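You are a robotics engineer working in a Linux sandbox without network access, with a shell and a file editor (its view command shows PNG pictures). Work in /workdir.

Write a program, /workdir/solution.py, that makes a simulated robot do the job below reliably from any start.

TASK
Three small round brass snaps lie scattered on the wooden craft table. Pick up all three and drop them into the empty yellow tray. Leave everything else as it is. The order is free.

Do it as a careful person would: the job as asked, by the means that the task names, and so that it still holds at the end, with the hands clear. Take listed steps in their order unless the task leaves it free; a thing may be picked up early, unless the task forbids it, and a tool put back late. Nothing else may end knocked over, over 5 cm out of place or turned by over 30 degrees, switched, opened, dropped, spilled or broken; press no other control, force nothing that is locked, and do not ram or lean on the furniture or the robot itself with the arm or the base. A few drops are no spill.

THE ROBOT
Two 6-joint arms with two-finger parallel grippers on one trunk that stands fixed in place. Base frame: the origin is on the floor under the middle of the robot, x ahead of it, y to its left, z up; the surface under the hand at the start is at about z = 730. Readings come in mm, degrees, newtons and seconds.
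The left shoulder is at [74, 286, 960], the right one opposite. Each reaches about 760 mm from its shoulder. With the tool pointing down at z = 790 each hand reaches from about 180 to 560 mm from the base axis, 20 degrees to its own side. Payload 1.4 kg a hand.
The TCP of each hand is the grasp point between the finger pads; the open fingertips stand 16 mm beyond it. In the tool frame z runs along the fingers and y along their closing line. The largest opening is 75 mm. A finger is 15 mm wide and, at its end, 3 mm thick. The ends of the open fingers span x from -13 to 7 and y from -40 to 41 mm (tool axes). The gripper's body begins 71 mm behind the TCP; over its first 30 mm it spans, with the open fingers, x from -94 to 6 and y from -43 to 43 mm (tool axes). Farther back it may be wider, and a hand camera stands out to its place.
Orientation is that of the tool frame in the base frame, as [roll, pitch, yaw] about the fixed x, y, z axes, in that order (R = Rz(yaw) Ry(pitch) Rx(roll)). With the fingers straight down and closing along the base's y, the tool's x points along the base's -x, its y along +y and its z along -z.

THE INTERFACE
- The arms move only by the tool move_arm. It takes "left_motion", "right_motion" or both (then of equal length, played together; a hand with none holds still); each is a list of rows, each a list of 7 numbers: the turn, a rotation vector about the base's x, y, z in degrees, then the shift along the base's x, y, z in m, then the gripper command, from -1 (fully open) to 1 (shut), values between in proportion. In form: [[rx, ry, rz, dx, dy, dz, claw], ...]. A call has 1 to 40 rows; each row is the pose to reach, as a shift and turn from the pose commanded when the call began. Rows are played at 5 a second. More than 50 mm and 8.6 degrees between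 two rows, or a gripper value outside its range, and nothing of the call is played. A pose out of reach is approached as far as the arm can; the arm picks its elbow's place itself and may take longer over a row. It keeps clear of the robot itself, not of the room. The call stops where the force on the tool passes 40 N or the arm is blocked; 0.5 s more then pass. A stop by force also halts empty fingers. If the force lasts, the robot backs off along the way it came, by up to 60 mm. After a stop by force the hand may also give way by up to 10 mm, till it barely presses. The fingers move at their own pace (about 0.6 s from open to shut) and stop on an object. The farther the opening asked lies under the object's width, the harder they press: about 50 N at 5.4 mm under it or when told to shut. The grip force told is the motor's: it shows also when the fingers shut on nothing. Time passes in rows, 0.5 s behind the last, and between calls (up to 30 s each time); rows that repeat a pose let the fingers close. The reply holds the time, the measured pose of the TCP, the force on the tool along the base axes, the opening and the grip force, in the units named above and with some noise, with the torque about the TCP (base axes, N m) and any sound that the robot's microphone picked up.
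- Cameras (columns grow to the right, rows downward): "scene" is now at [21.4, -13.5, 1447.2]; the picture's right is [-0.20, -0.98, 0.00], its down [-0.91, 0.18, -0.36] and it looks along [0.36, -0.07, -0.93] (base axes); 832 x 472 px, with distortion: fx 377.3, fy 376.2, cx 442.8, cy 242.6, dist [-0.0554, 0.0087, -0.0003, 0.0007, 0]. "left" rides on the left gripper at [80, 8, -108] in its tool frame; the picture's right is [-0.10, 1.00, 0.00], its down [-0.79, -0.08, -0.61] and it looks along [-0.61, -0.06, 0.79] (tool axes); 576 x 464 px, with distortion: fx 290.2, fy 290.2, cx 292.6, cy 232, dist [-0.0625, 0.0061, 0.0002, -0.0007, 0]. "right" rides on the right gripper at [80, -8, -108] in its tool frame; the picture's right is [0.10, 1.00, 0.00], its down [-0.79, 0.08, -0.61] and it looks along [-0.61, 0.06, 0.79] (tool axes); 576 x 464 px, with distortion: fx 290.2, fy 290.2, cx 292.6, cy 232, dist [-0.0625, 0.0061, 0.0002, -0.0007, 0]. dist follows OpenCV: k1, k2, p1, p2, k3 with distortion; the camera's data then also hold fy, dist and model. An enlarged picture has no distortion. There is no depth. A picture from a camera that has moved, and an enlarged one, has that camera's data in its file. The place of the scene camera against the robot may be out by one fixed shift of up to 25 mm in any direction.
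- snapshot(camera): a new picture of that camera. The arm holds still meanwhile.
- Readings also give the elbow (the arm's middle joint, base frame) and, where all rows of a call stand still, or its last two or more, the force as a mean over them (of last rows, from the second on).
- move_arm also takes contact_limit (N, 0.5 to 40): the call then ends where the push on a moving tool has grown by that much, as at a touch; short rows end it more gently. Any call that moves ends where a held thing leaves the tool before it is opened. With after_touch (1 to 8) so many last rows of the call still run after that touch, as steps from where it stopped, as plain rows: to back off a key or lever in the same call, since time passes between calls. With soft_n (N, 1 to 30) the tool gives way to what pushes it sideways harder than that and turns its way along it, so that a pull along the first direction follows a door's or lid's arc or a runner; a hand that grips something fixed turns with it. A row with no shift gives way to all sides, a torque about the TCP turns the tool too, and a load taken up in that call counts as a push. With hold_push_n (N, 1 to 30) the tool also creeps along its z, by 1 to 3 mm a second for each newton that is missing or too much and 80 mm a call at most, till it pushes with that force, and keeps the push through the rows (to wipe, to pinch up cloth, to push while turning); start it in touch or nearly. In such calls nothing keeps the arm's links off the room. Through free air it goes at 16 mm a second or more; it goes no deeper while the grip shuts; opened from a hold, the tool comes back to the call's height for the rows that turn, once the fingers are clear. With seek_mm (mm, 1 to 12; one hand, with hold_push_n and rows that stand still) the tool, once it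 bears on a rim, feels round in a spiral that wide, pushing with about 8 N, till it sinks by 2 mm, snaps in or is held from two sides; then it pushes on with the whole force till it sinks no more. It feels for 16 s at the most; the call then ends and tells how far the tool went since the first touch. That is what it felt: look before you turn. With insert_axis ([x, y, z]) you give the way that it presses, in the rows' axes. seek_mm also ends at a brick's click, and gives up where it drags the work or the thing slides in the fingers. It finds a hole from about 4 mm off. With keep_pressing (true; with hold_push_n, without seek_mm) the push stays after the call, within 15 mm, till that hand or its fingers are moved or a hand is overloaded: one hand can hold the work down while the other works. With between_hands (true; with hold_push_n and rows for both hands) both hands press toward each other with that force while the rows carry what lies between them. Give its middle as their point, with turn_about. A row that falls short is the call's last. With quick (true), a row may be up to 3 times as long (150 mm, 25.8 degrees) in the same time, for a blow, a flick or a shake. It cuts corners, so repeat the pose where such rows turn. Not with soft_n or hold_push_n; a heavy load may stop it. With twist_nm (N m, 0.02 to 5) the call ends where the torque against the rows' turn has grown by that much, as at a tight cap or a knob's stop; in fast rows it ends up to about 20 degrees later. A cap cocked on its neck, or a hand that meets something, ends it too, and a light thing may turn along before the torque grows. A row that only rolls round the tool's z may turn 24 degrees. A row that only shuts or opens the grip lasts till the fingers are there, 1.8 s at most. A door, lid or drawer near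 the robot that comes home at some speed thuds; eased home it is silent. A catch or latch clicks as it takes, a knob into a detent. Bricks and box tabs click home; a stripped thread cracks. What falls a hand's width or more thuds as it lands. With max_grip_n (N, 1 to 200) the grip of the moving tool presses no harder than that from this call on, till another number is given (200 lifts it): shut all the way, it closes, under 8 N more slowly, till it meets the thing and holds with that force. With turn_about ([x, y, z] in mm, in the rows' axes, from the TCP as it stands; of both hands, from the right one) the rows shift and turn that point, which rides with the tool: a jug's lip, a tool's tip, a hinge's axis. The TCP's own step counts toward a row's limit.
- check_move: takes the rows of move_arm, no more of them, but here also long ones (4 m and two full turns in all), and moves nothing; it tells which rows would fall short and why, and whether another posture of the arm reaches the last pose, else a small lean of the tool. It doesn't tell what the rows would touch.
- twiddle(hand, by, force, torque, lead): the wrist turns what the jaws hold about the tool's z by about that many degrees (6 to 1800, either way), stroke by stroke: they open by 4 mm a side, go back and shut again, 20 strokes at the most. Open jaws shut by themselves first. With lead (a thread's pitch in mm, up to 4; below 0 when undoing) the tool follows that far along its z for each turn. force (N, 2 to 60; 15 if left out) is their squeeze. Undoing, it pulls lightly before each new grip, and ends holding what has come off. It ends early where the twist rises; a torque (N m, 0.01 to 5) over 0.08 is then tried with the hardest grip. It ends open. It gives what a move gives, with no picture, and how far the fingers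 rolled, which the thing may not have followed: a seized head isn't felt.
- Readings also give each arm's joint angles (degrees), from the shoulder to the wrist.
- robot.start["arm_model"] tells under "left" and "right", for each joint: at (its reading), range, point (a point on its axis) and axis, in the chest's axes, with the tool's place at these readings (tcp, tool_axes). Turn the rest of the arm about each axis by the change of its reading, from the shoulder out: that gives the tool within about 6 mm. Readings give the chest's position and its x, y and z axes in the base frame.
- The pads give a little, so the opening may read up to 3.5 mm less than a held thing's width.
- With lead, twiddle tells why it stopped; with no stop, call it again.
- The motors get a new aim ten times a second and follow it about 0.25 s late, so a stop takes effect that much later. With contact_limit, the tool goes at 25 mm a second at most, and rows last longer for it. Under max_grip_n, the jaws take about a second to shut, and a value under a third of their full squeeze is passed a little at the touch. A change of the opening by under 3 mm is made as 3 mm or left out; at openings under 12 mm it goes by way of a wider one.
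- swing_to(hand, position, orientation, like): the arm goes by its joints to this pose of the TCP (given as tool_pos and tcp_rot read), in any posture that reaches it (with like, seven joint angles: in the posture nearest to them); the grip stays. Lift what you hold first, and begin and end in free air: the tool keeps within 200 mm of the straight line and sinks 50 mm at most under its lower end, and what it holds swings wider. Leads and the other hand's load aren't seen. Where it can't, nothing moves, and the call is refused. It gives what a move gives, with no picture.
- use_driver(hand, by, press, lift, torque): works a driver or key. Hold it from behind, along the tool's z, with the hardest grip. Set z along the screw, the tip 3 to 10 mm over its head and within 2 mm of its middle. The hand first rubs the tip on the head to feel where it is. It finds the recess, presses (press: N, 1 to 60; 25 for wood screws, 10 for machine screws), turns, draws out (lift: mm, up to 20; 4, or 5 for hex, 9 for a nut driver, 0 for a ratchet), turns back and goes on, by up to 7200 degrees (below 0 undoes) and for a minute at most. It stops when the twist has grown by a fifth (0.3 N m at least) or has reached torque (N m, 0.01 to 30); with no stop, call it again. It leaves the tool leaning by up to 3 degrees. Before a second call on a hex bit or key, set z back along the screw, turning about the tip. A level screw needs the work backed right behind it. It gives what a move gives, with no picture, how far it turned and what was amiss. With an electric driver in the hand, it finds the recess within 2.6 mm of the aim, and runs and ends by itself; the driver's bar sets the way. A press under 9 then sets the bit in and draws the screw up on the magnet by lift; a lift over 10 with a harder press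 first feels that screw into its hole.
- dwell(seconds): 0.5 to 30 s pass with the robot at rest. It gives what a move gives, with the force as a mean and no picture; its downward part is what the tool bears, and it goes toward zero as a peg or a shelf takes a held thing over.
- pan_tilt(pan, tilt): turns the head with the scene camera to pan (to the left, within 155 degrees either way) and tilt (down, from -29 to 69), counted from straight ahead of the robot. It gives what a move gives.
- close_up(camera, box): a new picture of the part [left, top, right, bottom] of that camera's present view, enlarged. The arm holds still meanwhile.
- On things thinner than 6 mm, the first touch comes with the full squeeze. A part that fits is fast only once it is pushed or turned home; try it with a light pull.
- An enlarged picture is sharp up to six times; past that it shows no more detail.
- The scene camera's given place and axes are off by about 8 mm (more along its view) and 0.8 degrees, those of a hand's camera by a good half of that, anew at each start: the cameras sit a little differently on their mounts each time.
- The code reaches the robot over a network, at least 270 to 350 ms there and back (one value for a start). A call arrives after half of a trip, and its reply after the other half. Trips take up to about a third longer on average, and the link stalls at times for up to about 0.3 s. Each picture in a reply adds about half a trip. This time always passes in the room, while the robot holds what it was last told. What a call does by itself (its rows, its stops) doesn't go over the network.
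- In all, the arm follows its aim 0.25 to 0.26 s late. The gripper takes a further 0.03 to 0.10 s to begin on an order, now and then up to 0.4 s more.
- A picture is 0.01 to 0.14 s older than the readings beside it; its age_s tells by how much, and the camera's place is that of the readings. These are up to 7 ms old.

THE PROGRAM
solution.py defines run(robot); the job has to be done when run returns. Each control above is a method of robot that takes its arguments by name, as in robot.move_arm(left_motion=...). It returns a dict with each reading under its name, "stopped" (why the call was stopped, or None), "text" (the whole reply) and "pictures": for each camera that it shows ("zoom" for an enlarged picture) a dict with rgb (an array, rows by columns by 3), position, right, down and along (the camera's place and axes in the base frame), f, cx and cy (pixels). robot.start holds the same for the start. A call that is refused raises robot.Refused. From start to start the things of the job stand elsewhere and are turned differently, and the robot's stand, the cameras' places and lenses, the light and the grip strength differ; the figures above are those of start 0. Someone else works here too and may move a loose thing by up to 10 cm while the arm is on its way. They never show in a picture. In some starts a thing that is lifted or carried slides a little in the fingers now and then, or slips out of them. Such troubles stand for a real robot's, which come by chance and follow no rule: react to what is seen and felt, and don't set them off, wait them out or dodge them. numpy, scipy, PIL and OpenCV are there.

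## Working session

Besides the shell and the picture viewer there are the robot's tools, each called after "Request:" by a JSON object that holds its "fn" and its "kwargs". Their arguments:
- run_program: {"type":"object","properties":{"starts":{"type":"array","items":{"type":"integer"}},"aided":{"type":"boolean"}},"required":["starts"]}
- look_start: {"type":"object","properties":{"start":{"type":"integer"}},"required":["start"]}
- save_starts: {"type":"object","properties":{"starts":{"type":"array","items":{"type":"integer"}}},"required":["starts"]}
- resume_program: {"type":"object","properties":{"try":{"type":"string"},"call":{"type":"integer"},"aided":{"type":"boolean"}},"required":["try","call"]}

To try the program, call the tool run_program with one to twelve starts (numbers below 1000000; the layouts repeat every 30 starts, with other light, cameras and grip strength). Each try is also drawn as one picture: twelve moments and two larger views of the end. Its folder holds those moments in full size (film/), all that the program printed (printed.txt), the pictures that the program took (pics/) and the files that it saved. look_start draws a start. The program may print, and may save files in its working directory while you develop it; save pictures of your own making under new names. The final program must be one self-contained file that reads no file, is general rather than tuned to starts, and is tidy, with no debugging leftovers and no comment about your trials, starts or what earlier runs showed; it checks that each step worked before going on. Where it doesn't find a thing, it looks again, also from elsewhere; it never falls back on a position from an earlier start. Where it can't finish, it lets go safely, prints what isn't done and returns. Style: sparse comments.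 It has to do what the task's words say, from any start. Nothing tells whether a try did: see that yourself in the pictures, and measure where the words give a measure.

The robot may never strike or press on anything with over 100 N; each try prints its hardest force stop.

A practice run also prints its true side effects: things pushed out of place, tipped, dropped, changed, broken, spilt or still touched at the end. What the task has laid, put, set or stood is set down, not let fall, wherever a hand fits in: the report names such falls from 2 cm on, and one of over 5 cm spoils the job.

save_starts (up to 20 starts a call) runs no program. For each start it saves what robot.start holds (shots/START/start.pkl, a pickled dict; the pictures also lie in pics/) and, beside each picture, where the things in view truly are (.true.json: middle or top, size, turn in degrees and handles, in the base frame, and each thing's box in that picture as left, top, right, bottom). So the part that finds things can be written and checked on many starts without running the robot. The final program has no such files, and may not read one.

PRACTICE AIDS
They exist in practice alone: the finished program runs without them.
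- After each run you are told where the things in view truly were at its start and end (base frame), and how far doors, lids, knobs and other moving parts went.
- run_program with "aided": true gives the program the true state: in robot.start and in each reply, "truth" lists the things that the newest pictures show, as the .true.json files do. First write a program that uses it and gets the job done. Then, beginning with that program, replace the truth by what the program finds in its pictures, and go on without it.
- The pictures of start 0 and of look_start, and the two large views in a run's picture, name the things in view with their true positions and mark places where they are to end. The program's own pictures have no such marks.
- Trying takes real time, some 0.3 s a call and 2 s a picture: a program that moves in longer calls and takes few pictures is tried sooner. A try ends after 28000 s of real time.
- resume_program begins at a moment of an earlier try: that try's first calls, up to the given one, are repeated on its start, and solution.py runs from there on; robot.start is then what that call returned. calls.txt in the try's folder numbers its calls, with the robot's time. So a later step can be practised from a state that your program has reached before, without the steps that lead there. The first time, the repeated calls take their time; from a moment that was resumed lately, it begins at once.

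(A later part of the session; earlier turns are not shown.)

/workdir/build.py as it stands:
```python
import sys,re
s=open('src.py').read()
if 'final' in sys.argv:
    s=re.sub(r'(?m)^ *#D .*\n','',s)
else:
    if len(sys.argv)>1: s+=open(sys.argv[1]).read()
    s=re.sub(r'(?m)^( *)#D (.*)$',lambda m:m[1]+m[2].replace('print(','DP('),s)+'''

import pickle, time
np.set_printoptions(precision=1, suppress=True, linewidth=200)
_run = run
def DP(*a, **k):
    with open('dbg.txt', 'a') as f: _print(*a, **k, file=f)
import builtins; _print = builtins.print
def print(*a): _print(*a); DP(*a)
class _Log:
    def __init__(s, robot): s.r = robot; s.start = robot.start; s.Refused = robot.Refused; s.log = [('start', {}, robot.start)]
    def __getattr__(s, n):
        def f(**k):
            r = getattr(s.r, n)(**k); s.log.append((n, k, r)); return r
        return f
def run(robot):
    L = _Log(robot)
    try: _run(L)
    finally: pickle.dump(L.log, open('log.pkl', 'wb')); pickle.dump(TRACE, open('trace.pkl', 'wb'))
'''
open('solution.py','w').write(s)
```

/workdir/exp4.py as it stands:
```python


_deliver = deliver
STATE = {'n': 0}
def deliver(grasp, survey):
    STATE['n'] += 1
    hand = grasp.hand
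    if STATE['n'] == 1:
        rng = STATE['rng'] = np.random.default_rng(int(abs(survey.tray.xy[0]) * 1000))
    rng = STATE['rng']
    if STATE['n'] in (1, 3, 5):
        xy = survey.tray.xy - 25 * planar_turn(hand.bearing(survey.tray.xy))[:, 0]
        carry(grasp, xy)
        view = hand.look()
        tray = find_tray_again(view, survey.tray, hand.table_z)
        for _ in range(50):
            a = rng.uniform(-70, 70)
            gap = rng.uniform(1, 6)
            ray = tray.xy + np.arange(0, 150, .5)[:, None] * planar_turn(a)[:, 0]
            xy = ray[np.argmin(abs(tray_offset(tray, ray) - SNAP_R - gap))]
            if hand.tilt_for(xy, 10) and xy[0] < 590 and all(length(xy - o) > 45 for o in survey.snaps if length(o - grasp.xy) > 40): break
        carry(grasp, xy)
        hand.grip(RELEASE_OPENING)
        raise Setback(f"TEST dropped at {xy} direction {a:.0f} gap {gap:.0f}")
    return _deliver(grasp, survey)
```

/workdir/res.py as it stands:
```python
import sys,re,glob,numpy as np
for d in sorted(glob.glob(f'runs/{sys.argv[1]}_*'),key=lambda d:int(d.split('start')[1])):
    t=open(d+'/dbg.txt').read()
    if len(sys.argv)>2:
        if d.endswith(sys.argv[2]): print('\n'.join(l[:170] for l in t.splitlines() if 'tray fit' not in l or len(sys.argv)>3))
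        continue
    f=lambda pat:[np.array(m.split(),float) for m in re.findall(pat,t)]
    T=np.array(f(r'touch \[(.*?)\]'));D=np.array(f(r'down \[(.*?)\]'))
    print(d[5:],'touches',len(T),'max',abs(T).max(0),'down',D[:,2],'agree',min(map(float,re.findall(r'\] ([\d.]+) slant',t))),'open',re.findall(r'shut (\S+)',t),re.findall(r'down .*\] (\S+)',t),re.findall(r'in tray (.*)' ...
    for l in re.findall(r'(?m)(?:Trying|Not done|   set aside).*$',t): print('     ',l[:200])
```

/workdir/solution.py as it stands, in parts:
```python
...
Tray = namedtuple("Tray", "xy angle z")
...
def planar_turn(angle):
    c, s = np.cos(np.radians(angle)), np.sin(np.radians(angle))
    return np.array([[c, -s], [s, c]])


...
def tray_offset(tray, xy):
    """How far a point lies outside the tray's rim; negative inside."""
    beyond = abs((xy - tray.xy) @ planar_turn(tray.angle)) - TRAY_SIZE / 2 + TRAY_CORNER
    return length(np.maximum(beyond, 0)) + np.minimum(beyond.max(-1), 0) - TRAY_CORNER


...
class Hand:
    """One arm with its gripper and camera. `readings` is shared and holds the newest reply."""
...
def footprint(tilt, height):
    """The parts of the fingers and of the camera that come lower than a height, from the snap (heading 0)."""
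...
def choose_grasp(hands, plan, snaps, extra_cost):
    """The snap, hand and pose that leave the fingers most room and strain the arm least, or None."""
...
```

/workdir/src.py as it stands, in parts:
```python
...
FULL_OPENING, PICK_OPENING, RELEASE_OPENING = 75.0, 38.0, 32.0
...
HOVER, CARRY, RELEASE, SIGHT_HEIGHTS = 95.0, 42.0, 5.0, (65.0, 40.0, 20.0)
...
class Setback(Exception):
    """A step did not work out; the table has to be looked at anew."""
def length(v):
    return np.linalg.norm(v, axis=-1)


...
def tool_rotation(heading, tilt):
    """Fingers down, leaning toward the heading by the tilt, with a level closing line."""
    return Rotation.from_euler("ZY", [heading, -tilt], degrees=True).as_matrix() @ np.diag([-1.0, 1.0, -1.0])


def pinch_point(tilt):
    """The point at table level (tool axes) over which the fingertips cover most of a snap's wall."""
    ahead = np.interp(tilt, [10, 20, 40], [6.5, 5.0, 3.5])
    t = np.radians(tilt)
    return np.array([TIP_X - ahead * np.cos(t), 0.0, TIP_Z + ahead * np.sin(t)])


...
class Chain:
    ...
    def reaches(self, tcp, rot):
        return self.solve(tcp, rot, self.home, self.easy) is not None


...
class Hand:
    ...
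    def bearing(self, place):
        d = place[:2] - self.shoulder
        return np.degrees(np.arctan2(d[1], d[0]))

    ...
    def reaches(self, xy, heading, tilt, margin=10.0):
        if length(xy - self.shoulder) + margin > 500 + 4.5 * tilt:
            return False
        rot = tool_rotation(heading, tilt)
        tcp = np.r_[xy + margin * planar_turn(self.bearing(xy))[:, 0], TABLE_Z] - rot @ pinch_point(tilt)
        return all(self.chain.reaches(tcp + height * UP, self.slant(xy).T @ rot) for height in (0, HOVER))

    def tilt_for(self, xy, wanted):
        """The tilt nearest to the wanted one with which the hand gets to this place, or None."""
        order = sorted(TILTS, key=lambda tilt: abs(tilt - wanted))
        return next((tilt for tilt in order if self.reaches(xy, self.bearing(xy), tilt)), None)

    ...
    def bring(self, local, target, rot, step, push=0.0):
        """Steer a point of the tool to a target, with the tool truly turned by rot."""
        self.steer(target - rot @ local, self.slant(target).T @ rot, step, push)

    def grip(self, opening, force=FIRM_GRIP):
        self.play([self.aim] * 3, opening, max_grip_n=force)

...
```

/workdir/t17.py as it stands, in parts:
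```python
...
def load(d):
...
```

```bash
cd /workdir && grep -E "sight 20|touch|RESULT" runs/018_start11/dbg.txt | head -21 | cut -c1-190; python3 - <<'E'
import pickle,numpy as np,cv2
for s,h in ((11,'left'),(13,'right'),(16,'right')):
  L=pickle.load(open(f'runs/018_start{s}/log.pkl','rb'))
  for i,(n,k,r) in enumerate(L):
    if n=='move_arm' and r['stopped']:
        for j in (i-2,i-1,i):
            q=L[j][2]
            if 'time_s' in q: print(s,j,q['time_s'],len(L[j][1].get(h+'_motion',[])),L[j][1].get('max_grip_n'),q[h+'_tool_pos'],q[h+'_contact_force'],q[h+'_opening'],q[h+'_finger_force'])
        print()
E
```

```text
   sight 20.0 1 [530.7 255.6 734.1] 0.95 slant [0.1 1.1]
   touch [-0.  -0.6  0.5] [-2.3, 0.7, 4.9]
RESULT 40 -5 trouble the left arm was stopped: stopped in row 3 (left hand): the held thing left the tool; the commanded pose is now the measured one
   sight 20.0 1 [523.2 257.1 734.1] 0.95 slant [0.1 1.1]
   touch [-2.5  0.   0.6] [-4.3, -0.6, 5.9]
RESULT 40 -2.5 true ahead -0.5 22.8 22.4 22.4
   sight 20.0 1 [523.3 255.3 734.2] 0.94 slant [0.1 1.1]
   touch [-5.7  0.6  0.1] [-4.3, 0.1, 8.6]
   touch [-4.5  0.5  0.1] [-3.3, 1.0, 7.9]
   touch [-5.5  0.2  0.3] [-4.5, 0.7, 7.6]
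   touch [-1.3  0.4  0.4] [-1.6, -0.2, 6.1]
RESULT 40 0 trouble the left arm was stopped: stopped in row 5 (left hand): the held thing left the tool; the commanded pose is now the measured one
   sight 20.0 1 [516.3 240.9 734.1] 0.93 slant [-0.   1.1]
   touch [-1.4  0.3  0.6] [-2.7, -0.3, 4.7]
RESULT 40 2.5 trouble the left arm was stopped: stopped in row 3 (left hand): the held thing left the tool; the commanded pose is now the measured one
   sight 20.0 1 [527.9 239.7 733.9] 0.9 slant [0.2 1.1]
   touch [-0.2  0.8  1. ] [-2.9, 0.8, 2.3]
RESULT 40 5 true ahead 5.3 21.8 21.1 21.1
   sight 20.0 1 [528.4 240.1 734. ] 0.83 slant [0.3 1.1]
   touch [-0.9 -0.2  0.8] [-3.8, 0.1, 3.0]
RESULT 40 7.5 trouble the left arm was stopped: stopped in row 2 (left hand): the held thing left the tool; the commanded pose is now the measured one
11 20 28.9 5 None [529.9, 255.9, 754.7] [-0.1, 0.1, 2.6] 38.1 0.1
11 21 31.6 9 None [529.8, 255.1, 746.7] [-2.3, 0.7, 4.9] 37.7 0.1
11 22 34.3 3 7.0 [532.3, 254.9, 748.3] [0.3, 0.3, 0.0] 0.0 13.8

11 60 96.2 3 7.0 [516.4, 256.4, 746.7] [-1.4, 0.5, 5.6] 23.5 4.2
11 61 97.6 3 25.0 [516.5, 256.3, 746.8] [-0.5, 0.5, 4.3] 22.8 22.8
11 62 100.0 5 None [517.4, 256.4, 776.2] [-0.7, -0.5, -1.2] 0.0 12.5

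11 75 120.1 3 7.0 [507.1, 242.1, 746.8] [-2.4, 0.0, 4.8] 21.4 7.4
11 76 121.5 3 25.0 [507.2, 242.1, 746.9] [-0.1, 0.3, 4.2] 21.1 22.8
11 77 123.4 5 None [509.0, 240.9, 759.9] [-0.8, -1.1, -0.2] 0.0 29.4

11 106 168.8 3 7.0 [514.7, 242.2, 747.0] [-3.3, 1.4, 3.1] 21.8 7.4
11 107 170.3 3 25.0 [514.6, 241.5, 747.0] [-4.5, 0.5, 3.4] 21.1 22.3
11 108 172.5 5 None [515.0, 241.8, 755.4] [-0.1, 0.6, -0.8] 0.0 43.4

11 345 549.5 3 7.0 [525.2, 248.0, 747.0] [0.4, 0.0, 3.7] 21.8 6.2
11 346 551.0 3 25.0 [525.7, 248.5, 747.1] [1.8, -0.4, 2.5] 21.1 22.6
11 347 553.2 5 None [525.7, 247.8, 763.9] [0.1, 0.0, 0.6] 0.0 28.5

13 102 170.1 3 7.0 [411.2, -158.3, 748.0] [-1.5, -1.0, 3.8] 21.8 4.4
13 103 171.7 3 25.0 [411.3, -158.4, 748.0] [-1.5, -1.6, 3.7] 21.2 22.6
13 104 173.6 5 None [412.4, -157.6, 763.2] [0.0, -0.3, 0.3] 0.0 29.9

13 131 217.6 5 None [446.4, -143.1, 756.2] [-0.4, 0.3, 2.3] 38.0 0.1
13 132 220.0 8 None [446.8, -143.2, 748.3] [-2.0, -0.4, 4.1] 38.0 0.1
13 133 223.0 3 7.0 [446.8, -142.2, 748.7] [-3.4, -1.4, 0.5] 1.7 0.1

16 230 355.1 3 7.0 [532.7, -270.9, 741.9] [-2.4, 0.3, 3.8] 21.5 7.3
16 231 356.5 3 25.0 [532.8, -271.0, 741.9] [-2.3, -0.2, 2.6] 21.2 23.0
16 232 358.2 5 None [531.1, -270.9, 753.4] [0.9, 0.2, 0.3] 0.0 0.1

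16 341 526.8 3 7.0 [546.2, -271.4, 744.1] [-0.4, 0.7, 2.8] 21.5 7.6
16 342 528.2 3 25.0 [546.2, -271.0, 744.1] [-0.8, -0.3, 3.4] 21.2 23.3
16 343 530.0 5 None [545.4, -270.5, 761.9] [0.4, 0.8, -0.3] 0.0 0.0
```

```bash
cd /workdir && sed -i 's/\[10, 20, 40\], \[6.5, 5.0, 3.5\]/[10, 20, 40], [6.5, 4.5, 1.5]/' src.py && python3 build.py final && ls shots | wc -l && ls shots/1/ shots/1/pics && python3 - <<'E'
import json,glob
f=sorted(glob.glob('shots/1/**/*scene*.true.json',recursive=True))[0]
print(json.dumps(json.load(open(f)))[:900])
E
```

```text
40
shots/1/:
pics
start.pkl

shots/1/pics:
000_left.json
000_left.png
000_left.true.json
000_right.json
000_right.png
000_right.true.json
000_scene.json
000_scene.png
000_scene.true.json
{"time_s": 0.0, "things": [{"name": "brass snap", "centre": [507.0, 263.0, 732.0], "size": [24.0, 24.0, 4.0], "yaw": 19.0, "tilt": 0, "foot_top_z": [730.0, 734.0], "box": [433, 183, 444, 192]}, {"name": "badge tray", "centre": [475.0, 89.0, 742.0], "size": [140.0, 110.0, 25.0], "yaw": 59.0, "tilt": 0, "foot_top_z": [730.0, 755.0], "box": [467, 191, 549, 268]}, {"name": "brass snap", "centre": [559.0, -151.0, 732.0], "size": [24.0, 24.0, 4.0], "yaw": -20.0, "tilt": 0, "foot_top_z": [730.0, 734.0]}, {"name": "brass snap", "centre": [488.0, -55.0, 732.0], "size": [24.0, 24.0, 4.0], "yaw": 121.0, "tilt": 0, "foot_top_z": [730.0, 734.0], "box": [568, 249, 580, 260]}, {"name": "pin back", "centre": [675.0, -115.0, 736.0], "size": [56.0, 56.0, 4.0], "yaw": 0.0, "tilt": 0, "foot_top_z": [734.0, 738.0], "box": [613, 187, 639, 205]}, {"name": "pin back", "centre": [676.0, -184.0, 736.0], "size": [
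```

```bash
cd /workdir && cat > t21.py <<'E'
import json,pickle,numpy as np,types
from multiprocessing import Pool
import solution as S
def job(n):
    rng=np.random.default_rng(n)
    st=pickle.load(open(f'shots/{n}/start.pkl','rb'))
    T=json.load(open(f'shots/{n}/pics/000_scene.true.json'))['things']
    snaps=[np.array(t['centre'][:2]) for t in T if t['name']=='brass snap']
    t=[t for t in T if t['name']=='badge tray'][0]
    tray=S.Tray(np.array(t['centre'][:2]),t['yaw'],730.)
    rob=types.SimpleNamespace(start=st); hands=[S.Hand(rob,s,dict(st)) for s in ('left','right')]
    out=[]
    for xy0 in snaps:
      for k in range(24):
        xy=xy0+rng.uniform(50,100)*S.planar_turn(rng.uniform(0,360))[0]
        gap=S.tray_offset(tray,xy)-S.SNAP_R
        if gap<1: continue
        if gap>35 and xy[0]<600: out.append((gap,99,0,*xy)); continue
        P=object.__new__(S.Plan); P.low=xy-150; P.cell=1.5; P.tray=tray
        P.xy=np.dstack(np.meshgrid(np.arange(200)*1.5+P.low[0],np.arange(200)*1.5+P.low[1],indexing='ij'))
        P.seen=P.wood=np.ones((200,200),bool)
        g=S.choose_grasp(hands,P,[xy],lambda g:0)
        if g is None: out.append((gap,-99,0,*xy)); continue
        low=xy+S.footprint(g.tilt,S.TRAY_H)@S.planar_turn(g.heading).T
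        out.append((gap,S.tray_offset(tray,low).min(),g.tilt,*xy))
    return out
if __name__=='__main__':
    R=np.array(sum(Pool(8).map(job,range(30)),[]))
    np.set_printoptions(precision=0,suppress=True)
    print(len(R),'gap<10',(R[:,0]<10).mean(),'unreachable',(R[:,1]==-99).mean(),'collide',((R[:,1]<0)&(R[:,1]>-99)).mean(),'tight',((R[:,1]<3)&(R[:,1]>=0)).mean(),'tilt>=35',(R[:,2]>=35).mean())
    print(R[R[:,1]<1][:40])
E
time python3 t21.py
```

```text
2093 gap<10 0.010033444816053512 unreachable 0.01051122790253225 collide 0.0009555661729574773 tight 0.001433349259436216 tilt>=35 0.05828953655040611
[[   2.    0.   40.  490.  177.]
 [ 155.  -99.    0.  690. -192.]
 [ 192.  -99.    0.  725. -209.]
 [ 158.  -99.    0.  686. -199.]
 [ 108.  -99.    0.  677. -133.]
 [ 153.  -99.    0.  694. -184.]
 [ 190.  -99.    0.  717. -215.]
 [   3.    1.   40.  551.   16.]
 [   4.   -0.   40.  547. -129.]
 [ 120.  -99.    0.  686. -140.]
 [ 115.  -99.    0.  686. -120.]
 [ 124.  -99.    0.  681. -174.]
 [ 135.  -99.    0.  700. -145.]
 [  92.  -99.    0.  674.  -79.]
 [ 128.  -99.    0.  694. -142.]
 [   9.    0.   35.  588.  -80.]
 [  95.  -99.    0.  673.  -92.]
 [ 131.  -99.    0.  695. -151.]
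 [ 156.  -99.    0.  675.  144.]
 [ 118.  -99.    0.  648.  -23.]
 [ 146.  -99.    0.  693.  -63.]
 [ 109.  -99.    0.  669.  -13.]
 [ 171.  -99.    0.  689. -127.]
 [ 131.  -99.    0.  678.  -56.]
 [ 117.  -99.    0.  662.  -62.]
 [  75.  -99.    0.  632.  -18.]
 [   2.   -3.   30.  556.  -15.]]
real	0m14.522s
user	0m27.272s
sys	0m0.456s
```

```bash
cd /workdir && python3 - <<'E'
import pickle,types,numpy as np,solution as S
st=pickle.load(open('shots/11/start.pkl','rb'))
h=S.Hand(types.SimpleNamespace(start=st),'right',dict(st))
print(h.chain.limits.tolist())
for elbow in (40,30,22):
  h.chain.easy[2,0]=elbow
  row=[]
  for tilt in (10,20,30,35,40,45,50):
    rot=S.tool_rotation(0,tilt)
    best=[max([d for d in range(450,760,5) if h.chain.reaches(np.r_[h.shoulder+[d,0],730+z]-rot@S.pinch_point(tilt),rot)]) for z in (0,95)]
    row.append((tilt,*best))
  print(elbow,row)
E
```

```text
[[-148.0, 173.0], [-88.0, 118.0], [2.0, 175.0], [-88.0, 88.0], [2.0, 178.0], [-118.0, 118.0]]
40 [(10, 520, 505), (20, 565, 550), (30, 610, 595), (35, 630, 620), (40, 650, 640), (45, 670, 660), (50, 685, 680)]
30 [(10, 530, 515), (20, 575, 560), (30, 615, 605), (35, 635, 625), (40, 655, 650), (45, 675, 670), (50, 695, 690)]
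22 [(10, 535, 520), (20, 575, 565), (30, 620, 610), (35, 640, 630), (40, 660, 650), (45, 680, 675), (50, 695, 695)]
```

```bash
cd /workdir && python3 build.py exp4.py && python3 -c "import solution"
```

```text
(no output)
```

Request:
{"fn": "run_program", "kwargs": {"starts": [12,13,16]}}

```text
start 12: the program ran to its end; ended at 274 s after 147 calls; force stops 0; side effects: none; picture: runs/019_start12/film.png
truly, at the start (base frame, mm): brass snap middle [386.0, 127.0, 732.0], turned -13.0 degrees; badge tray middle [508.0, 27.0, 742.0], turned 77.0 degrees; brass snap middle [532.0, -206.0, 732.0], turned 101.0 degrees; brass snap middle [541.0, -174.0, 732.0], turned -5.0 degrees; badge shell middle [676.0, 166.0, 736.0], turned 0.0 degrees; badge shell middle [675.0, 235.0, 736.0], turned 0.0 degrees; plotter pen middle [700.0, 0.0, 763.0], turned 0.0 degrees
truly, at the end (base frame, mm): brass snap middle [527.0, 44.0, 736.0], turned 83.0 degrees; badge tray middle [509.0, 24.0, 742.0], turned 76.0 degrees; brass snap middle [615.0, -57.0, 732.0], turned 121.0 degrees; brass snap middle [513.0, -4.0, 736.0], turned -19.0 degrees; leather tag middle [681.0, -460.0, 731.0], turned 8.0 degrees; thread cone middle [680.0, 600.0, 762.0], turned 0.0 degrees; full bobbin middle [695.0, 468.0, 740.0], turned 0.0 degrees; leather tag middle [681.0, -405.0, 731.0], turned 4.0 degrees; empty bobbin middle [695.0, 420.0, 740.0], turned 0.0 degrees; label roll middle [690.0, -630.0, 758.0], turned 0.0 degrees; empty bobbin middle [696.0, 373.0, 740.0], turned 0.0 degrees; leather tag middle [681.0, -350.0, 731.0], turned 0.0 degrees
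truly, parts that move: badge press ram slides from 0 (shut) to 36 (open) mm: -0 at the start, -0 to -0 on the way, -0 at the end; badge press die table slides from 0 (shut) to 100 (open) mm: 0 at the start, 0 to 0 on the way, 0 at the end
Trying again: TEST dropped at [547.2 100. ] direction 63 gap 2
Trying again: TEST dropped at [579.    7.7] direction -12 gap 2
Trying again: the fingers met something above the table
Not done: only 2 of the 3 snaps are seen in the tray.

start 13: the program ran to its end; ended at 377 s after 207 calls; force stops 0; side effects: none; picture: runs/019_start13/film.png
truly, at the start (base frame, mm): brass snap middle [470.0, 166.0, 732.0], turned 57.0 degrees; badge tray middle [481.0, 52.0, 742.0], turned 29.0 degrees; brass snap middle [532.0, -142.0, 732.0], turned -36.0 degrees; brass snap middle [422.0, -162.0, 732.0], turned 84.0 degrees; thread cone middle [730.0, 600.0, 762.0], turned 0.0 degrees
truly, at the end (base frame, mm): brass snap middle [464.0, 28.0, 736.0], turned -27.0 degrees; badge tray middle [479.0, 53.0, 742.0], turned 29.0 degrees; brass snap middle [610.0, 35.0, 732.0], turned -117.0 degrees; brass snap middle [509.0, 64.0, 745.0], turned -119.0 degrees; plotter pen middle [750.0, 0.0, 763.0], turned 0.0 degrees; pen cup middle [750.0, 0.0, 745.0], turned 0.0 degrees; badge shell middle [726.0, 166.0, 736.0], turned 0.0 degrees; shell tray middle [760.0, 200.0, 740.0], turned -90.0 degrees; pin back middle [725.0, -165.0, 736.0], turned 0.0 degrees; badge shell middle [795.0, 164.0, 736.0], turned 0.0 degrees; badge shell middle [725.0, 235.0, 736.0], turned 0.0 degrees; pin back middle [796.0, -166.0, 736.0], turned 0.0 degrees; badge shell middle [796.0, 234.0, 736.0], turned 0.0 degrees; pin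 back tray middle [760.0, -200.0, 740.0], turned -90.0 degrees; pin back middle [726.0, -234.0, 736.0], turned 0.0 degrees; pin back middle [795.0, -236.0, 736.0], turned 0.0 degrees
truly, parts that move: badge press die table slides from 0 (shut) to 100 (open) mm: 0 at the start, 0 to 0 on the way, 0 at the end
Trying again: the snap has gone from under the hand
Trying again: TEST dropped at [571.9  64.5] direction 4 gap 1
Trying again: TEST dropped at [569.8  30.6] direction -17 gap 3
Trying again: the fingers shut without the snap
Trying again: the fingers shut without the snap
solution.py:112: RuntimeWarning: divide by zero encountered in divide
  return origin[:2] + rays[..., :2] * ((z - origin[2]) / rays[..., 2:])
Trying again: the snap has gone from under the hand
Trying again: the snap has gone from under the hand
Trying again: the left arm cannot take the pose
Trying again: the left arm cannot take the pose
Trying again: the left arm cannot take the pose
Trying again: the left arm cannot take the pose
Trying again: the left arm cannot take the pose
Trying again: the left arm cannot take the pose
Trying again: the left arm cannot take the pose
Trying again: the left arm cannot take the pose
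Trying again: the left arm cannot take the pose
Trying again: the left arm cannot take the pose
Trying again: the left arm cannot take the pose
Trying again: the left arm cannot take the pose
Not done: only 2 of the 3 snaps are seen in the tray.

start 16: the program ran to its end; ended at 620 s after 372 calls; force stops 0; side effects: none; picture: runs/019_start16/film.png
truly, at the start (base frame, mm): brass snap middle [544.0, 66.0, 732.0], turned -51.0 degrees; badge tray middle [497.0, -70.0, 742.0], turned -64.0 degrees; brass snap middle [588.0, -230.0, 732.0], turned 173.0 degrees; brass snap middle [544.0, -264.0, 732.0], turned -61.0 degrees; pin back middle [676.0, -284.0, 736.0], turned 0.0 degrees; pin back middle [675.0, -215.0, 736.0], turned 0.0 degrees
truly, at the end (base frame, mm): brass snap middle [539.0, 1.0, 732.0], turned -55.0 degrees; badge tray middle [497.0, -70.0, 742.0], turned -64.0 degrees; brass snap middle [522.0, -87.0, 736.0], turned -179.0 degrees; brass snap middle [577.0, -80.0, 732.0], turned -37.0 degrees; thread cone middle [680.0, 550.0, 762.0], turned 0.0 degrees; leather tag middle [681.0, -510.0, 731.0], turned 8.0 degrees; leather tag middle [681.0, -455.0, 731.0], turned 4.0 degrees; full bobbin middle [695.0, 418.0, 740.0], turned 0.0 degrees; leather tag middle [681.0, -400.0, 731.0], turned 0.0 degrees; empty bobbin middle [695.0, 370.0, 740.0], turned 0.0 degrees; embroidery hoop middle [500.0, 850.0, 736.0], turned 0.0 degrees
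truly, parts that move: badge press die table slides from 0 (shut) to 100 (open) mm: 0 at the start, 0 to 0 on the way, 0 at the end; badge press ram slides from 0 (shut) to 36 (open) mm: -0 at the start, -0 to -0 on the way, -0 at the end
Trying again: TEST dropped at [579.3 -81.3] direction -7 gap 1
Trying again: TEST dropped at [540.2  -2.6] direction 61 gap 5
Trying again: the snap is not where it was seen
Trying again: the snap has gone from under the hand
Trying again: the snap is not where it was seen
Trying again: the snap has gone from under the hand
Trying again: the snap has gone from under the hand
Trying again: the snap is not where it was seen
Trying again: the snap has gone from under the hand
Trying again: the snap has gone from under the hand
Trying again: the snap has gone from under the hand
Trying again: the snap has gone from under the hand
Trying again: the snap is not where it was seen
Trying again: the snap has gone from under the hand
Trying again: the snap has gone from under the hand
Trying again: the snap has gone from under the hand
Trying again: the snap has gone from under the hand
Trying again: the snap has gone from under the hand
Trying again: the snap is not where it was seen
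Not done: only 1 of the 3 snaps are seen in the tray.
```

```bash
cd /workdir && python3 res.py 019 start12 | grep -v -E "in tray|shift|over tray" | tail -24 | cut -c1-130; echo; python3 res.py 019 start13 | grep -v -E "shift|over tray" | sed -n 28,75p | cut -c1-130
```

```text
   sight 20.0 0 [543.6 103.6 735.7] 0.76 slant [1.7 0.9]
   touch [ 4.2  3.7 16.9] [-2.5, 1.7, 7.3]
Trying again: the fingers met something above the table
survey 0 [[632.5, -49.5], [561.5, 109.5]] 1
-> [544.5  95.5] -70 40
   sight 65.0 1 [542.9 100.2 736. ] 0.96 slant [2.1 1.2]
   sight 40.0 0 [544.2 105.7 736.8] 0.78 slant [1.3 0.8]
   sight 20.0 1 [543.7 102.7 735.3] 0.89 slant [2.  1.1]
   touch [-0.4  0.8  2. ] [-3.2, 0.6, 3.3]
   soft 21.7 shut 21.3 21.2 [-0.2 -0.8] 2.2
   down [-0.6 -1.1  6.1] 21.1
survey 0 [[632.5, -49.0]] 2
survey 1 [[628.0, -46.5]] 2
survey 2 [[634.5, -53.5]] 2
survey 3 [[630.5, -49.0]] 2
survey 4 [] 2
survey 5 [[625.0, -58.0]] 2
survey 6 [] 2
survey 7 [] 2
survey 8 [] 2
survey 9 [] 2
survey 10 [] 2
survey 11 [] 2
Not done: only 2 of the 3 snaps are seen in the tray.

   sight 65.0 1 [ 533.5 -141.1  733.2] 1.0 slant [-1.2  1.1]
   sight 40.0 1 [ 532.6 -139.3  733.4] 1.0 slant [-1.4  0.9]
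   sight 20.0 1 [ 532.  -138.4  733.6] 1.0 slant [-1.1  0.5]
   touch [ 1.3 -0.3  0.6] [-8.7, -2.4, 4.1]
   soft 22.6 shut 22.3 22.2 [ 1.4 -0.1] 0.8
Trying again: TEST dropped at [569.8  30.6] direction -17 gap 3
   in tray [0.7]
survey 0 [[595.0, 29.5], [592.0, 148.5]] 1
grasp left [592.  148.5] 0 25 -> [601.  156.5] 0 30
   sight 65.0 1 [597.9 159.  737.5] 0.93 slant [5.5 1.2]
   sight 40.0 1 [599.2 159.4 735.9] 0.83 slant [11.3  5.9]
   sight 20.0 1 [601.9 159.3 733.1] 0.71 slant [14.  15.5]
   touch [-3.   0.9 -2.8] [1.3, -0.2, 2.3]
   soft 22.6 shut 22.0 21.3 [-3.3  2.2] -4.1
   down [-0.1 -1.1  6.1] 22.0
   in tray [0.72, 0.33]
survey 0 [[595.0, 29.5]] 2
grasp left [595.   29.5] 0 30 -> [601.   59.5] 0 30
   sight 65.0 1 [606.3  54.1 721.3] 0.89 slant [1.9 8.6]
   sight 40.0 1 [601.2  43.4 722.8] 0.76 slant [3.  6.9]
   sight 20.0 1 [596.2  45.2 729.5] 0.71 slant [-0.1  6.2]
   touch [0.2 0.6 6.5] [1.2, -0.4, 5.2]
   touch [-1.5 -1.  -0. ] [-8.6, 4.0, 4.2]
   soft 0.0 shut 0.0 7.4 [-2.  1.] -0.9
Trying again: the fingers shut without the snap
   in tray [0.66, 0.28]
survey 0 [[596.0, 26.5]] 2
grasp left [596.   26.5] 30 30 -> [594.   50.5] 20 25
   sight 65.0 1 [601.1  47.3 721.1] 0.89 slant [-1.9  7. ]
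   sight 40.0 1 [603.4  38.4 721.8] 0.89 slant [-2.3  9.2]
   sight 20.0 1 [604.1  37.9 724.6] 0.66 slant [0.5 3.5]
   touch [ 1.4 -1.1  7.4] [-0.5, 0.8, 4.7]
   touch [-0.4  2.3  0.4] [1.4, -2.1, 2.9]
   soft 0.0 shut 0.0 0.0 [-0.7  3. ] -0.3
Trying again: the fingers shut without the snap
   in tray [0.65, 0.3]
survey 0 [[600.0, 31.5]] 2
grasp left [600.   31.5] 40 35 -> [563.   69.5] 0 15
   sight 65.0 1 [459.6 122.9 892. ] 0.39 slant [-1.7  8.5]
   sight 65.0 1 [436.3 138.8 890.5] 0.41 slant [-2.1  5.5]
   sight 65.0 2 [529.5  59.6 767.6] 0.41 slant [-6.5 10.1]
   sight 40.0 0 [551.2  40.6 729. ] 0.0 slant [-1.7  8.5]
Trying again: the snap has gone from under the hand
   in tray [0.67, 0.32]
survey 0 [[600.0, 31.5]] 2
   in tray [0.72, 0.32]
survey 1 [[600.5, 28.5]] 2
grasp left [600.5  28.5] 40 35 -> [562.5  67.5] 0 15
```

```bash
cd /workdir && python3 res.py 019 start16 x | grep -v -E "in tray|shift|over tray" | sed -n 26,75p | cut -c1-130
```

```text
   sight 40.0 1 [546.   62.2 737.2] 0.98 slant [1.7 0.9]
   sight 20.0 1 [546.   62.6 737. ] 0.98 slant [1.5 1. ]
   touch [-1.  -0.1  0.2] [-7.7, 2.9, 3.0]
   soft 21.5 shut 21.2 23.0 [-0.5  1.7] 0.3
      tray fit [497.7 -78.5 116.4 734.7] 1.0 [19, 19, 330, 19]
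Trying again: TEST dropped at [540.2  -2.6] direction 61 gap 5
      tray fit [490.8 -70.  115.  735.9] 0.91 [114, 114, 728, 550]
survey 0 [[573.0, -81.0], [536.0, 2.0]] 1
grasp right [573. -81.] 0 30       tray fit [502.1 -71.7 116.4 726.4] 0.87 [140, 229, 229, 229]
Trying again: the snap is not where it was seen
      tray fit [491.5 -69.8 114.9 735. ] 0.92 [116, 116, 840, 962]
survey 0 [[573.0, -80.0], [537.0, 1.0]] 1
grasp right [537.   1.] -10 30       tray fit [503.6 -70.3 115.2 726. ] 0.86 [114, 114, 228, 228]
-> [547.   2.] 0 30
   sight 65.0 0 [547.2   1.2 728.5] 0.61 slant [ 0.3 -6.8]
   sight 40.0 0 [546.2   0.6 729.8] 0.0 slant [ 0.2 -2.7]
Trying again: the snap has gone from under the hand
      tray fit [490.7 -69.6 114.9 735.9] 0.94 [92, 92, 959, 92]
survey 0 [[573.0, -81.0], [536.0, 2.0]] 1
grasp right [573. -81.] 0 30       tray fit [501.8 -71.4 116.2 726.3] 0.87 [136, 136, 308, 136]
Trying again: the snap is not where it was seen
      tray fit [493.5 -69.6 114.8 732.9] 0.84 [192, 192, 576, 192]
survey 0 [[575.0, -80.5], [538.0, 2.5]] 1
grasp right [538.    2.5] 0 30 -> [564.  -43.5] 40 40
   sight 65.0 0 [ 506.  -171.7  838.6] 0.35 slant [ 2.3 -4.9]
Trying again: the snap has gone from under the hand
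      tray fit [491.2 -69.9 115.  735.2] 0.93 [108, 108, 836, 935]
survey 0 [[573.0, -80.0], [537.0, 2.0]] 1
grasp right [537.   2.] -10 30       tray fit [503.6 -70.6 115.1 726.3] 0.85 [120, 138, 212, 891]
-> [548.   2.] 0 30
   sight 65.0 0 [542.8  -1.9 733.2] 0.58 slant [ 0.2 -3. ]
   sight 40.0 0 [545.3  -0.2 729.8] 0.0 slant [ 0.2 -2.7]
Trying again: the snap has gone from under the hand
      tray fit [491.3 -69.9 114.9 735.2] 0.89 [137, 137, 738, 866]
survey 0 [[573.0, -80.0], [537.0, 2.0]] 1
grasp right [573. -80.] 0 30       tray fit [502.4 -71.1 116.3 726.2] 0.88 [116, 220, 220, 220]
Trying again: the snap is not where it was seen
      tray fit [492.1 -69.9 114.8 734. ] 0.91 [125, 125, 1002, 962]
survey 0 [[574.0, -80.5], [537.0, -0.5]] 1
      tray fit [485.8 -69.4 114.8 729.2] 0.92 [119, 119, 1013, 963]
survey 1 [[568.0, -80.0], [531.0, 2.0]] 1
grasp right [568. -80.] 0 25       tray fit [501.9 -71.5 116.4 727.4] 0.85 [188, 272, 272, 272]
-> [584. -80.] 0 30
   sight 65.0 0 [588.4 -79.  723.5] 0.54 slant [  2.3 -10.1]
   sight 40.0 0 [583.2 -81.4 729.8] 0.0 slant [ 0.2 -2.7]
Trying again: the snap has gone from under the hand
      tray fit [491.  -69.7 115.1 735.5] 0.89 [132, 1016, 999, 930]
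survey 0 [[573.0, -80.5], [537.0, 0.5]] 1
      tray fit [485.4 -69.2 114.8 729.9] 0.97 [72, 72, 1094, 1017]
survey 1 [[567.0, -79.0], [531.0, 2.0]] 1
```

```bash
cd /workdir && grep shift runs/019_start13/dbg.txt; python3 - <<'E'
import pickle,numpy as np,cv2
L=pickle.load(open('runs/019_start13/log.pkl','rb'))
idx=[i for i,(n,k,r) in enumerate(L) if n=='close_up' and k['camera']=='left']
print(idx)
ims=[cv2.resize(np.asarray(L[i][2]['pictures']['zoom']['rgb'],np.uint8),(400,320)) for i in idx[-16:-4]]
M=np.vstack([np.hstack(ims[j:j+3]) for j in (0,3,6,9)])
cv2.imwrite('/tmp/m.png',M[...,::-1])
E
```

```text
   shift right [-0.8 -2.2 -3.2]
   shift right [-0.  -2.  -2.5]
   shift left [ 0.3  7.5 -0.9]
   shift left [ 0.1  7.5 -0.5]
[44, 46, 50, 52, 54, 96, 98, 100, 122, 124, 126, 143, 145, 147, 164, 166, 168, 170, 182, 184, 186, 188, 203, 205, 207]
```

View /tmp/m.png

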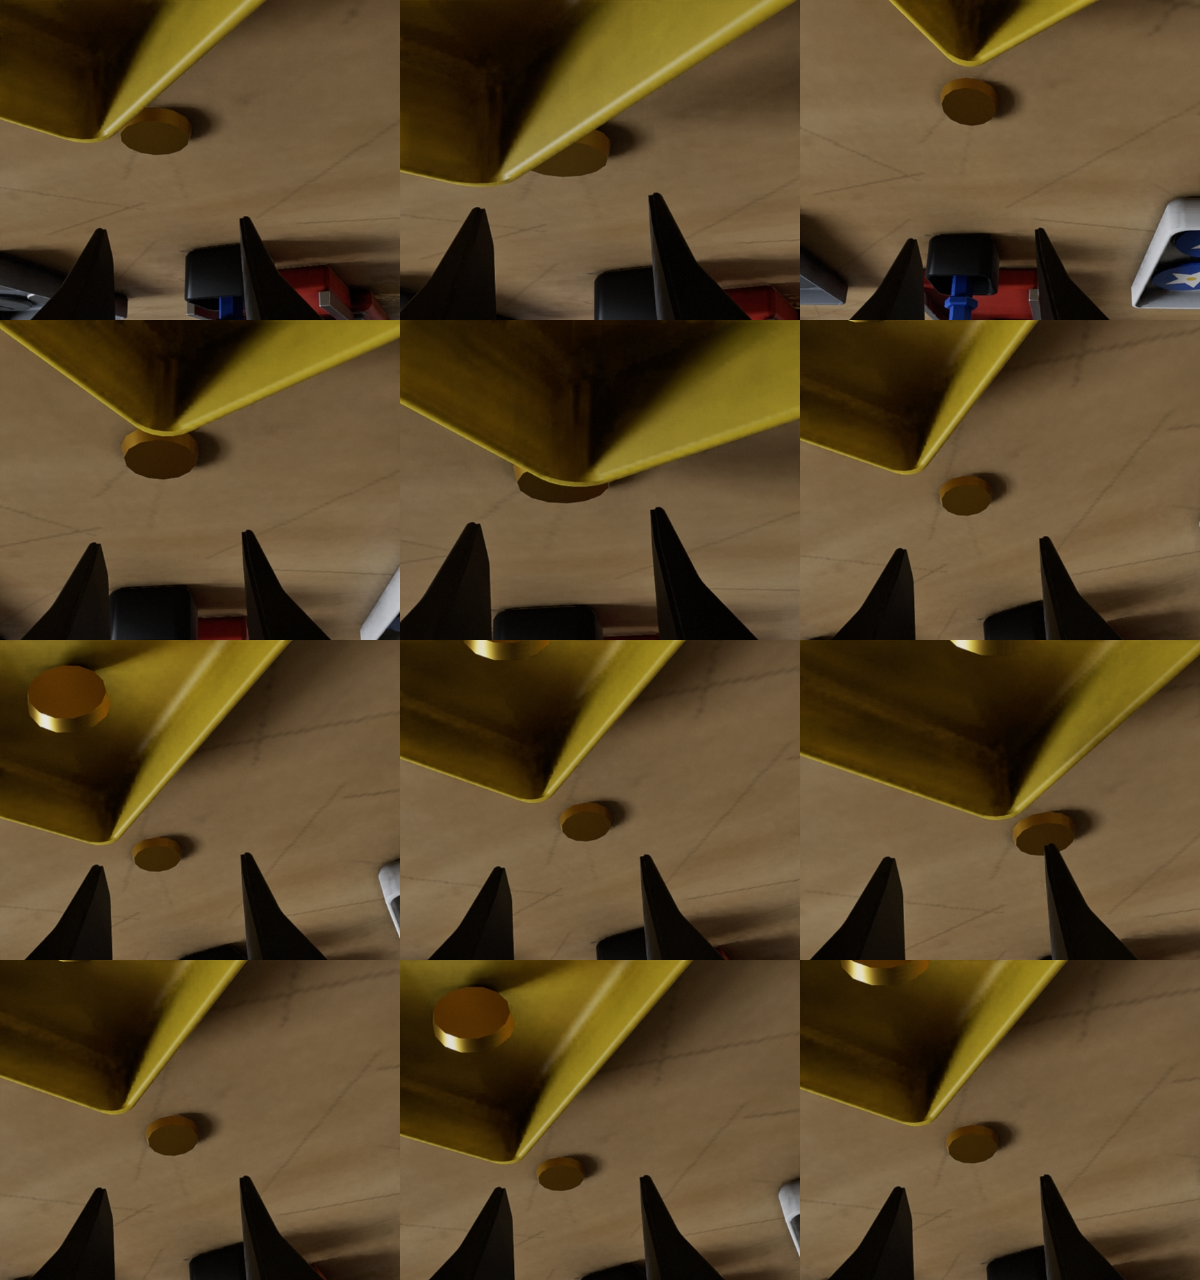

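```bash
cd /workdir && cat > exp6.py <<'E'


_deliver = deliver
STATE = {'n': 0}
def deliver(grasp, survey):
    STATE['n'] += 1
    hand = grasp.hand
    if STATE['n'] == 1:
        STATE['rng'] = np.random.default_rng(int(abs(survey.tray.xy[0]) * 1000))
    rng = STATE['rng']
    if STATE['n'] in (1, 2, 4, 5, 7, 8):
        for _ in range(80):
            xy = np.array([rng.uniform(420, 540), np.sign(hand.shoulder[1]) * rng.uniform(120, 330)])
            if tray_offset(survey.tray, xy) > 70 and hand.tilt_for(xy, 30) and all(length(xy - o) > 70 for o in survey.snaps if length(o - grasp.xy) > 40): break
        hand.bring(pinch_point(grasp.tilt), np.r_[xy, hand.table_z + CARRY], tool_rotation(hand.bearing(xy), min(grasp.tilt + rng.uniform(15, 30), 40)), 25)
        hand.grip(RELEASE_OPENING)
        raise Setback(f"TEST dropped at {xy}")
    return _deliver(grasp, survey)
E
python3 build.py exp6.py && python3 -c "import solution"
```

```text
(no output)
```

Request:
{"fn": "run_program", "kwargs": {"starts": [11,13,46]}}

```text
start 11: the program ran to its end; ended at 354 s after 208 calls; force stops 0; side effects: none; picture: runs/020_start11/film.png
truly, at the start (base frame, mm): brass snap middle [529.0, 256.0, 732.0], turned -87.0 degrees; badge tray middle [490.0, -69.0, 742.0], turned 38.0 degrees; brass snap middle [632.0, -193.0, 732.0], turned -91.0 degrees; brass snap middle [588.0, -275.0, 732.0], turned 170.0 degrees
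truly, at the end (base frame, mm): brass snap middle [478.0, -93.0, 736.0], turned -120.0 degrees; badge tray middle [490.0, -69.0, 742.0], turned 38.0 degrees; brass snap middle [483.0, -61.0, 736.0], turned -93.0 degrees; brass snap middle [519.0, -65.0, 736.0], turned -171.0 degrees
truly, parts that move: eyelet press ram slides from 0 (shut) to 31 (open) mm: -0 at the start, -0 to -0 on the way, -0 at the end; badge press ram slides from 0 (shut) to 36 (open) mm: -0 at the start, -0 to -0 on the way, -0 at the end; badge press die table slides from 0 (shut) to 100 (open) mm: 0 at the start, 0 to 0 on the way, 0 at the end
Trying again: TEST dropped at [473.7 326.1]
Trying again: TEST dropped at [526.5 199.3]
Trying again: TEST dropped at [ 500.1 -280.1]
Trying again: TEST dropped at [ 471.3 -242. ]
Trying again: TEST dropped at [ 519.1 -242.1]
Trying again: TEST dropped at [ 425.2 -229.7]
Done: the snaps are in the tray.

start 13: the program ran to its end; ended at 385 s after 216 calls; force stops 0; side effects: none; picture: runs/020_start13/film.png
truly, at the start (base frame, mm): brass snap middle [470.0, 166.0, 732.0], turned 57.0 degrees; badge tray middle [481.0, 52.0, 742.0], turned 29.0 degrees; brass snap middle [532.0, -142.0, 732.0], turned -36.0 degrees; brass snap middle [422.0, -162.0, 732.0], turned 84.0 degrees; thread cone middle [730.0, 600.0, 762.0], turned 0.0 degrees
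truly, at the end (base frame, mm): brass snap middle [466.0, 27.0, 736.0], turned -55.0 degrees; badge tray middle [481.0, 52.0, 742.0], turned 29.0 degrees; brass snap middle [477.0, 63.0, 736.0], turned 17.0 degrees; brass snap middle [510.0, 55.0, 736.0], turned 105.0 degrees
Trying again: the snap has gone from under the hand
Trying again: TEST dropped at [ 450.1 -248.9]
Trying again: TEST dropped at [505.3 248.7]
Trying again: TEST dropped at [ 444.8 -151.8]
Trying again: TEST dropped at [ 500.8 -199.1]
Trying again: TEST dropped at [ 513.4 -148.9]
Trying again: TEST dropped at [ 465.5 -325.8]
Done: the snaps are in the tray.

start 46: the program ran to its end; ended at 507 s after 297 calls; force stops 0; side effects: none; picture: runs/020_start46/film.png
truly, at the start (base frame, mm): brass snap middle [544.0, 66.0, 732.0], turned -51.0 degrees; badge tray middle [497.0, -70.0, 742.0], turned -64.0 degrees; brass snap middle [588.0, -230.0, 732.0], turned 173.0 degrees; brass snap middle [544.0, -264.0, 732.0], turned -61.0 degrees; thread cone middle [680.0, 550.0, 762.0], turned 0.0 degrees; full bobbin middle [695.0, 418.0, 740.0], turned 0.0 degrees; empty bobbin middle [695.0, 370.0, 740.0], turned 0.0 degrees; pin back middle [676.0, -284.0, 736.0], turned 0.0 degrees; pin back middle [675.0, -215.0, 736.0], turned 0.0 degrees; empty bobbin middle [696.0, 323.0, 740.0], turned 0.0 degrees; leather tag middle [681.0, -400.0, 731.0], turned 0.0 degrees; bobbin tray middle [720.0, 370.0, 737.0], turned -90.0 degrees; full bobbin middle [747.0, 418.0, 740.0], turned 0.0 degrees; pin back tray middle [710.0, -250.0, 740.0], turned -90.0 degrees; leather tag middle [681.0, -455.0, 731.0], turned 4.0 degrees; full bobbin middle [746.0, 369.0, 740.0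], turned 0.0 degrees
truly, at the end (base frame, mm): brass snap middle [497.0, -43.0, 736.0], turned -67.0 degrees; badge tray middle [497.0, -70.0, 742.0], turned -64.0 degrees; brass snap middle [524.0, -86.0, 736.0], turned -179.0 degrees; brass snap middle [486.0, -74.0, 736.0], turned 5.0 degrees; thread cone middle [680.0, 550.0, 762.0], turned 0.0 degrees; leather tag middle [681.0, -510.0, 731.0], turned 8.0 degrees; leather tag middle [681.0, -455.0, 731.0], turned 4.0 degrees; leather tag middle [681.0, -400.0, 731.0], turned 0.0 degrees; full bobbin middle [695.0, 418.0, 740.0], turned 0.0 degrees; empty bobbin middle [695.0, 370.0, 740.0], turned 0.0 degrees
truly, parts that move: eyelet press ram slides from 0 (shut) to 31 (open) mm: -0 at the start, -0 to -0 on the way, -0 at the end; badge press ram slides from 0 (shut) to 36 (open) mm: -0 at the start, -0 to -0 on the way, -0 at the end; badge press die table slides from 0 (shut) to 100 (open) mm: 0 at the start, 0 to 0 on the way, 0 at the end
Trying again: the snap has gone from under the hand
Trying again: TEST dropped at [ 458.5 -277. ]
Trying again: TEST dropped at [ 490.5 -302.5]
Trying again: TEST dropped at [420.4 314.7]
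Trying again: TEST dropped at [458. 284.]
Trying again: the fingers met something above the table
Trying again: the fingers shut without the snap
Trying again: the fingers shut without the snap
Trying again: TEST dropped at [ 420.6 -217.7]
Trying again: TEST dropped at [ 454.2 -265.5]
Done: the snaps are in the tray.
```

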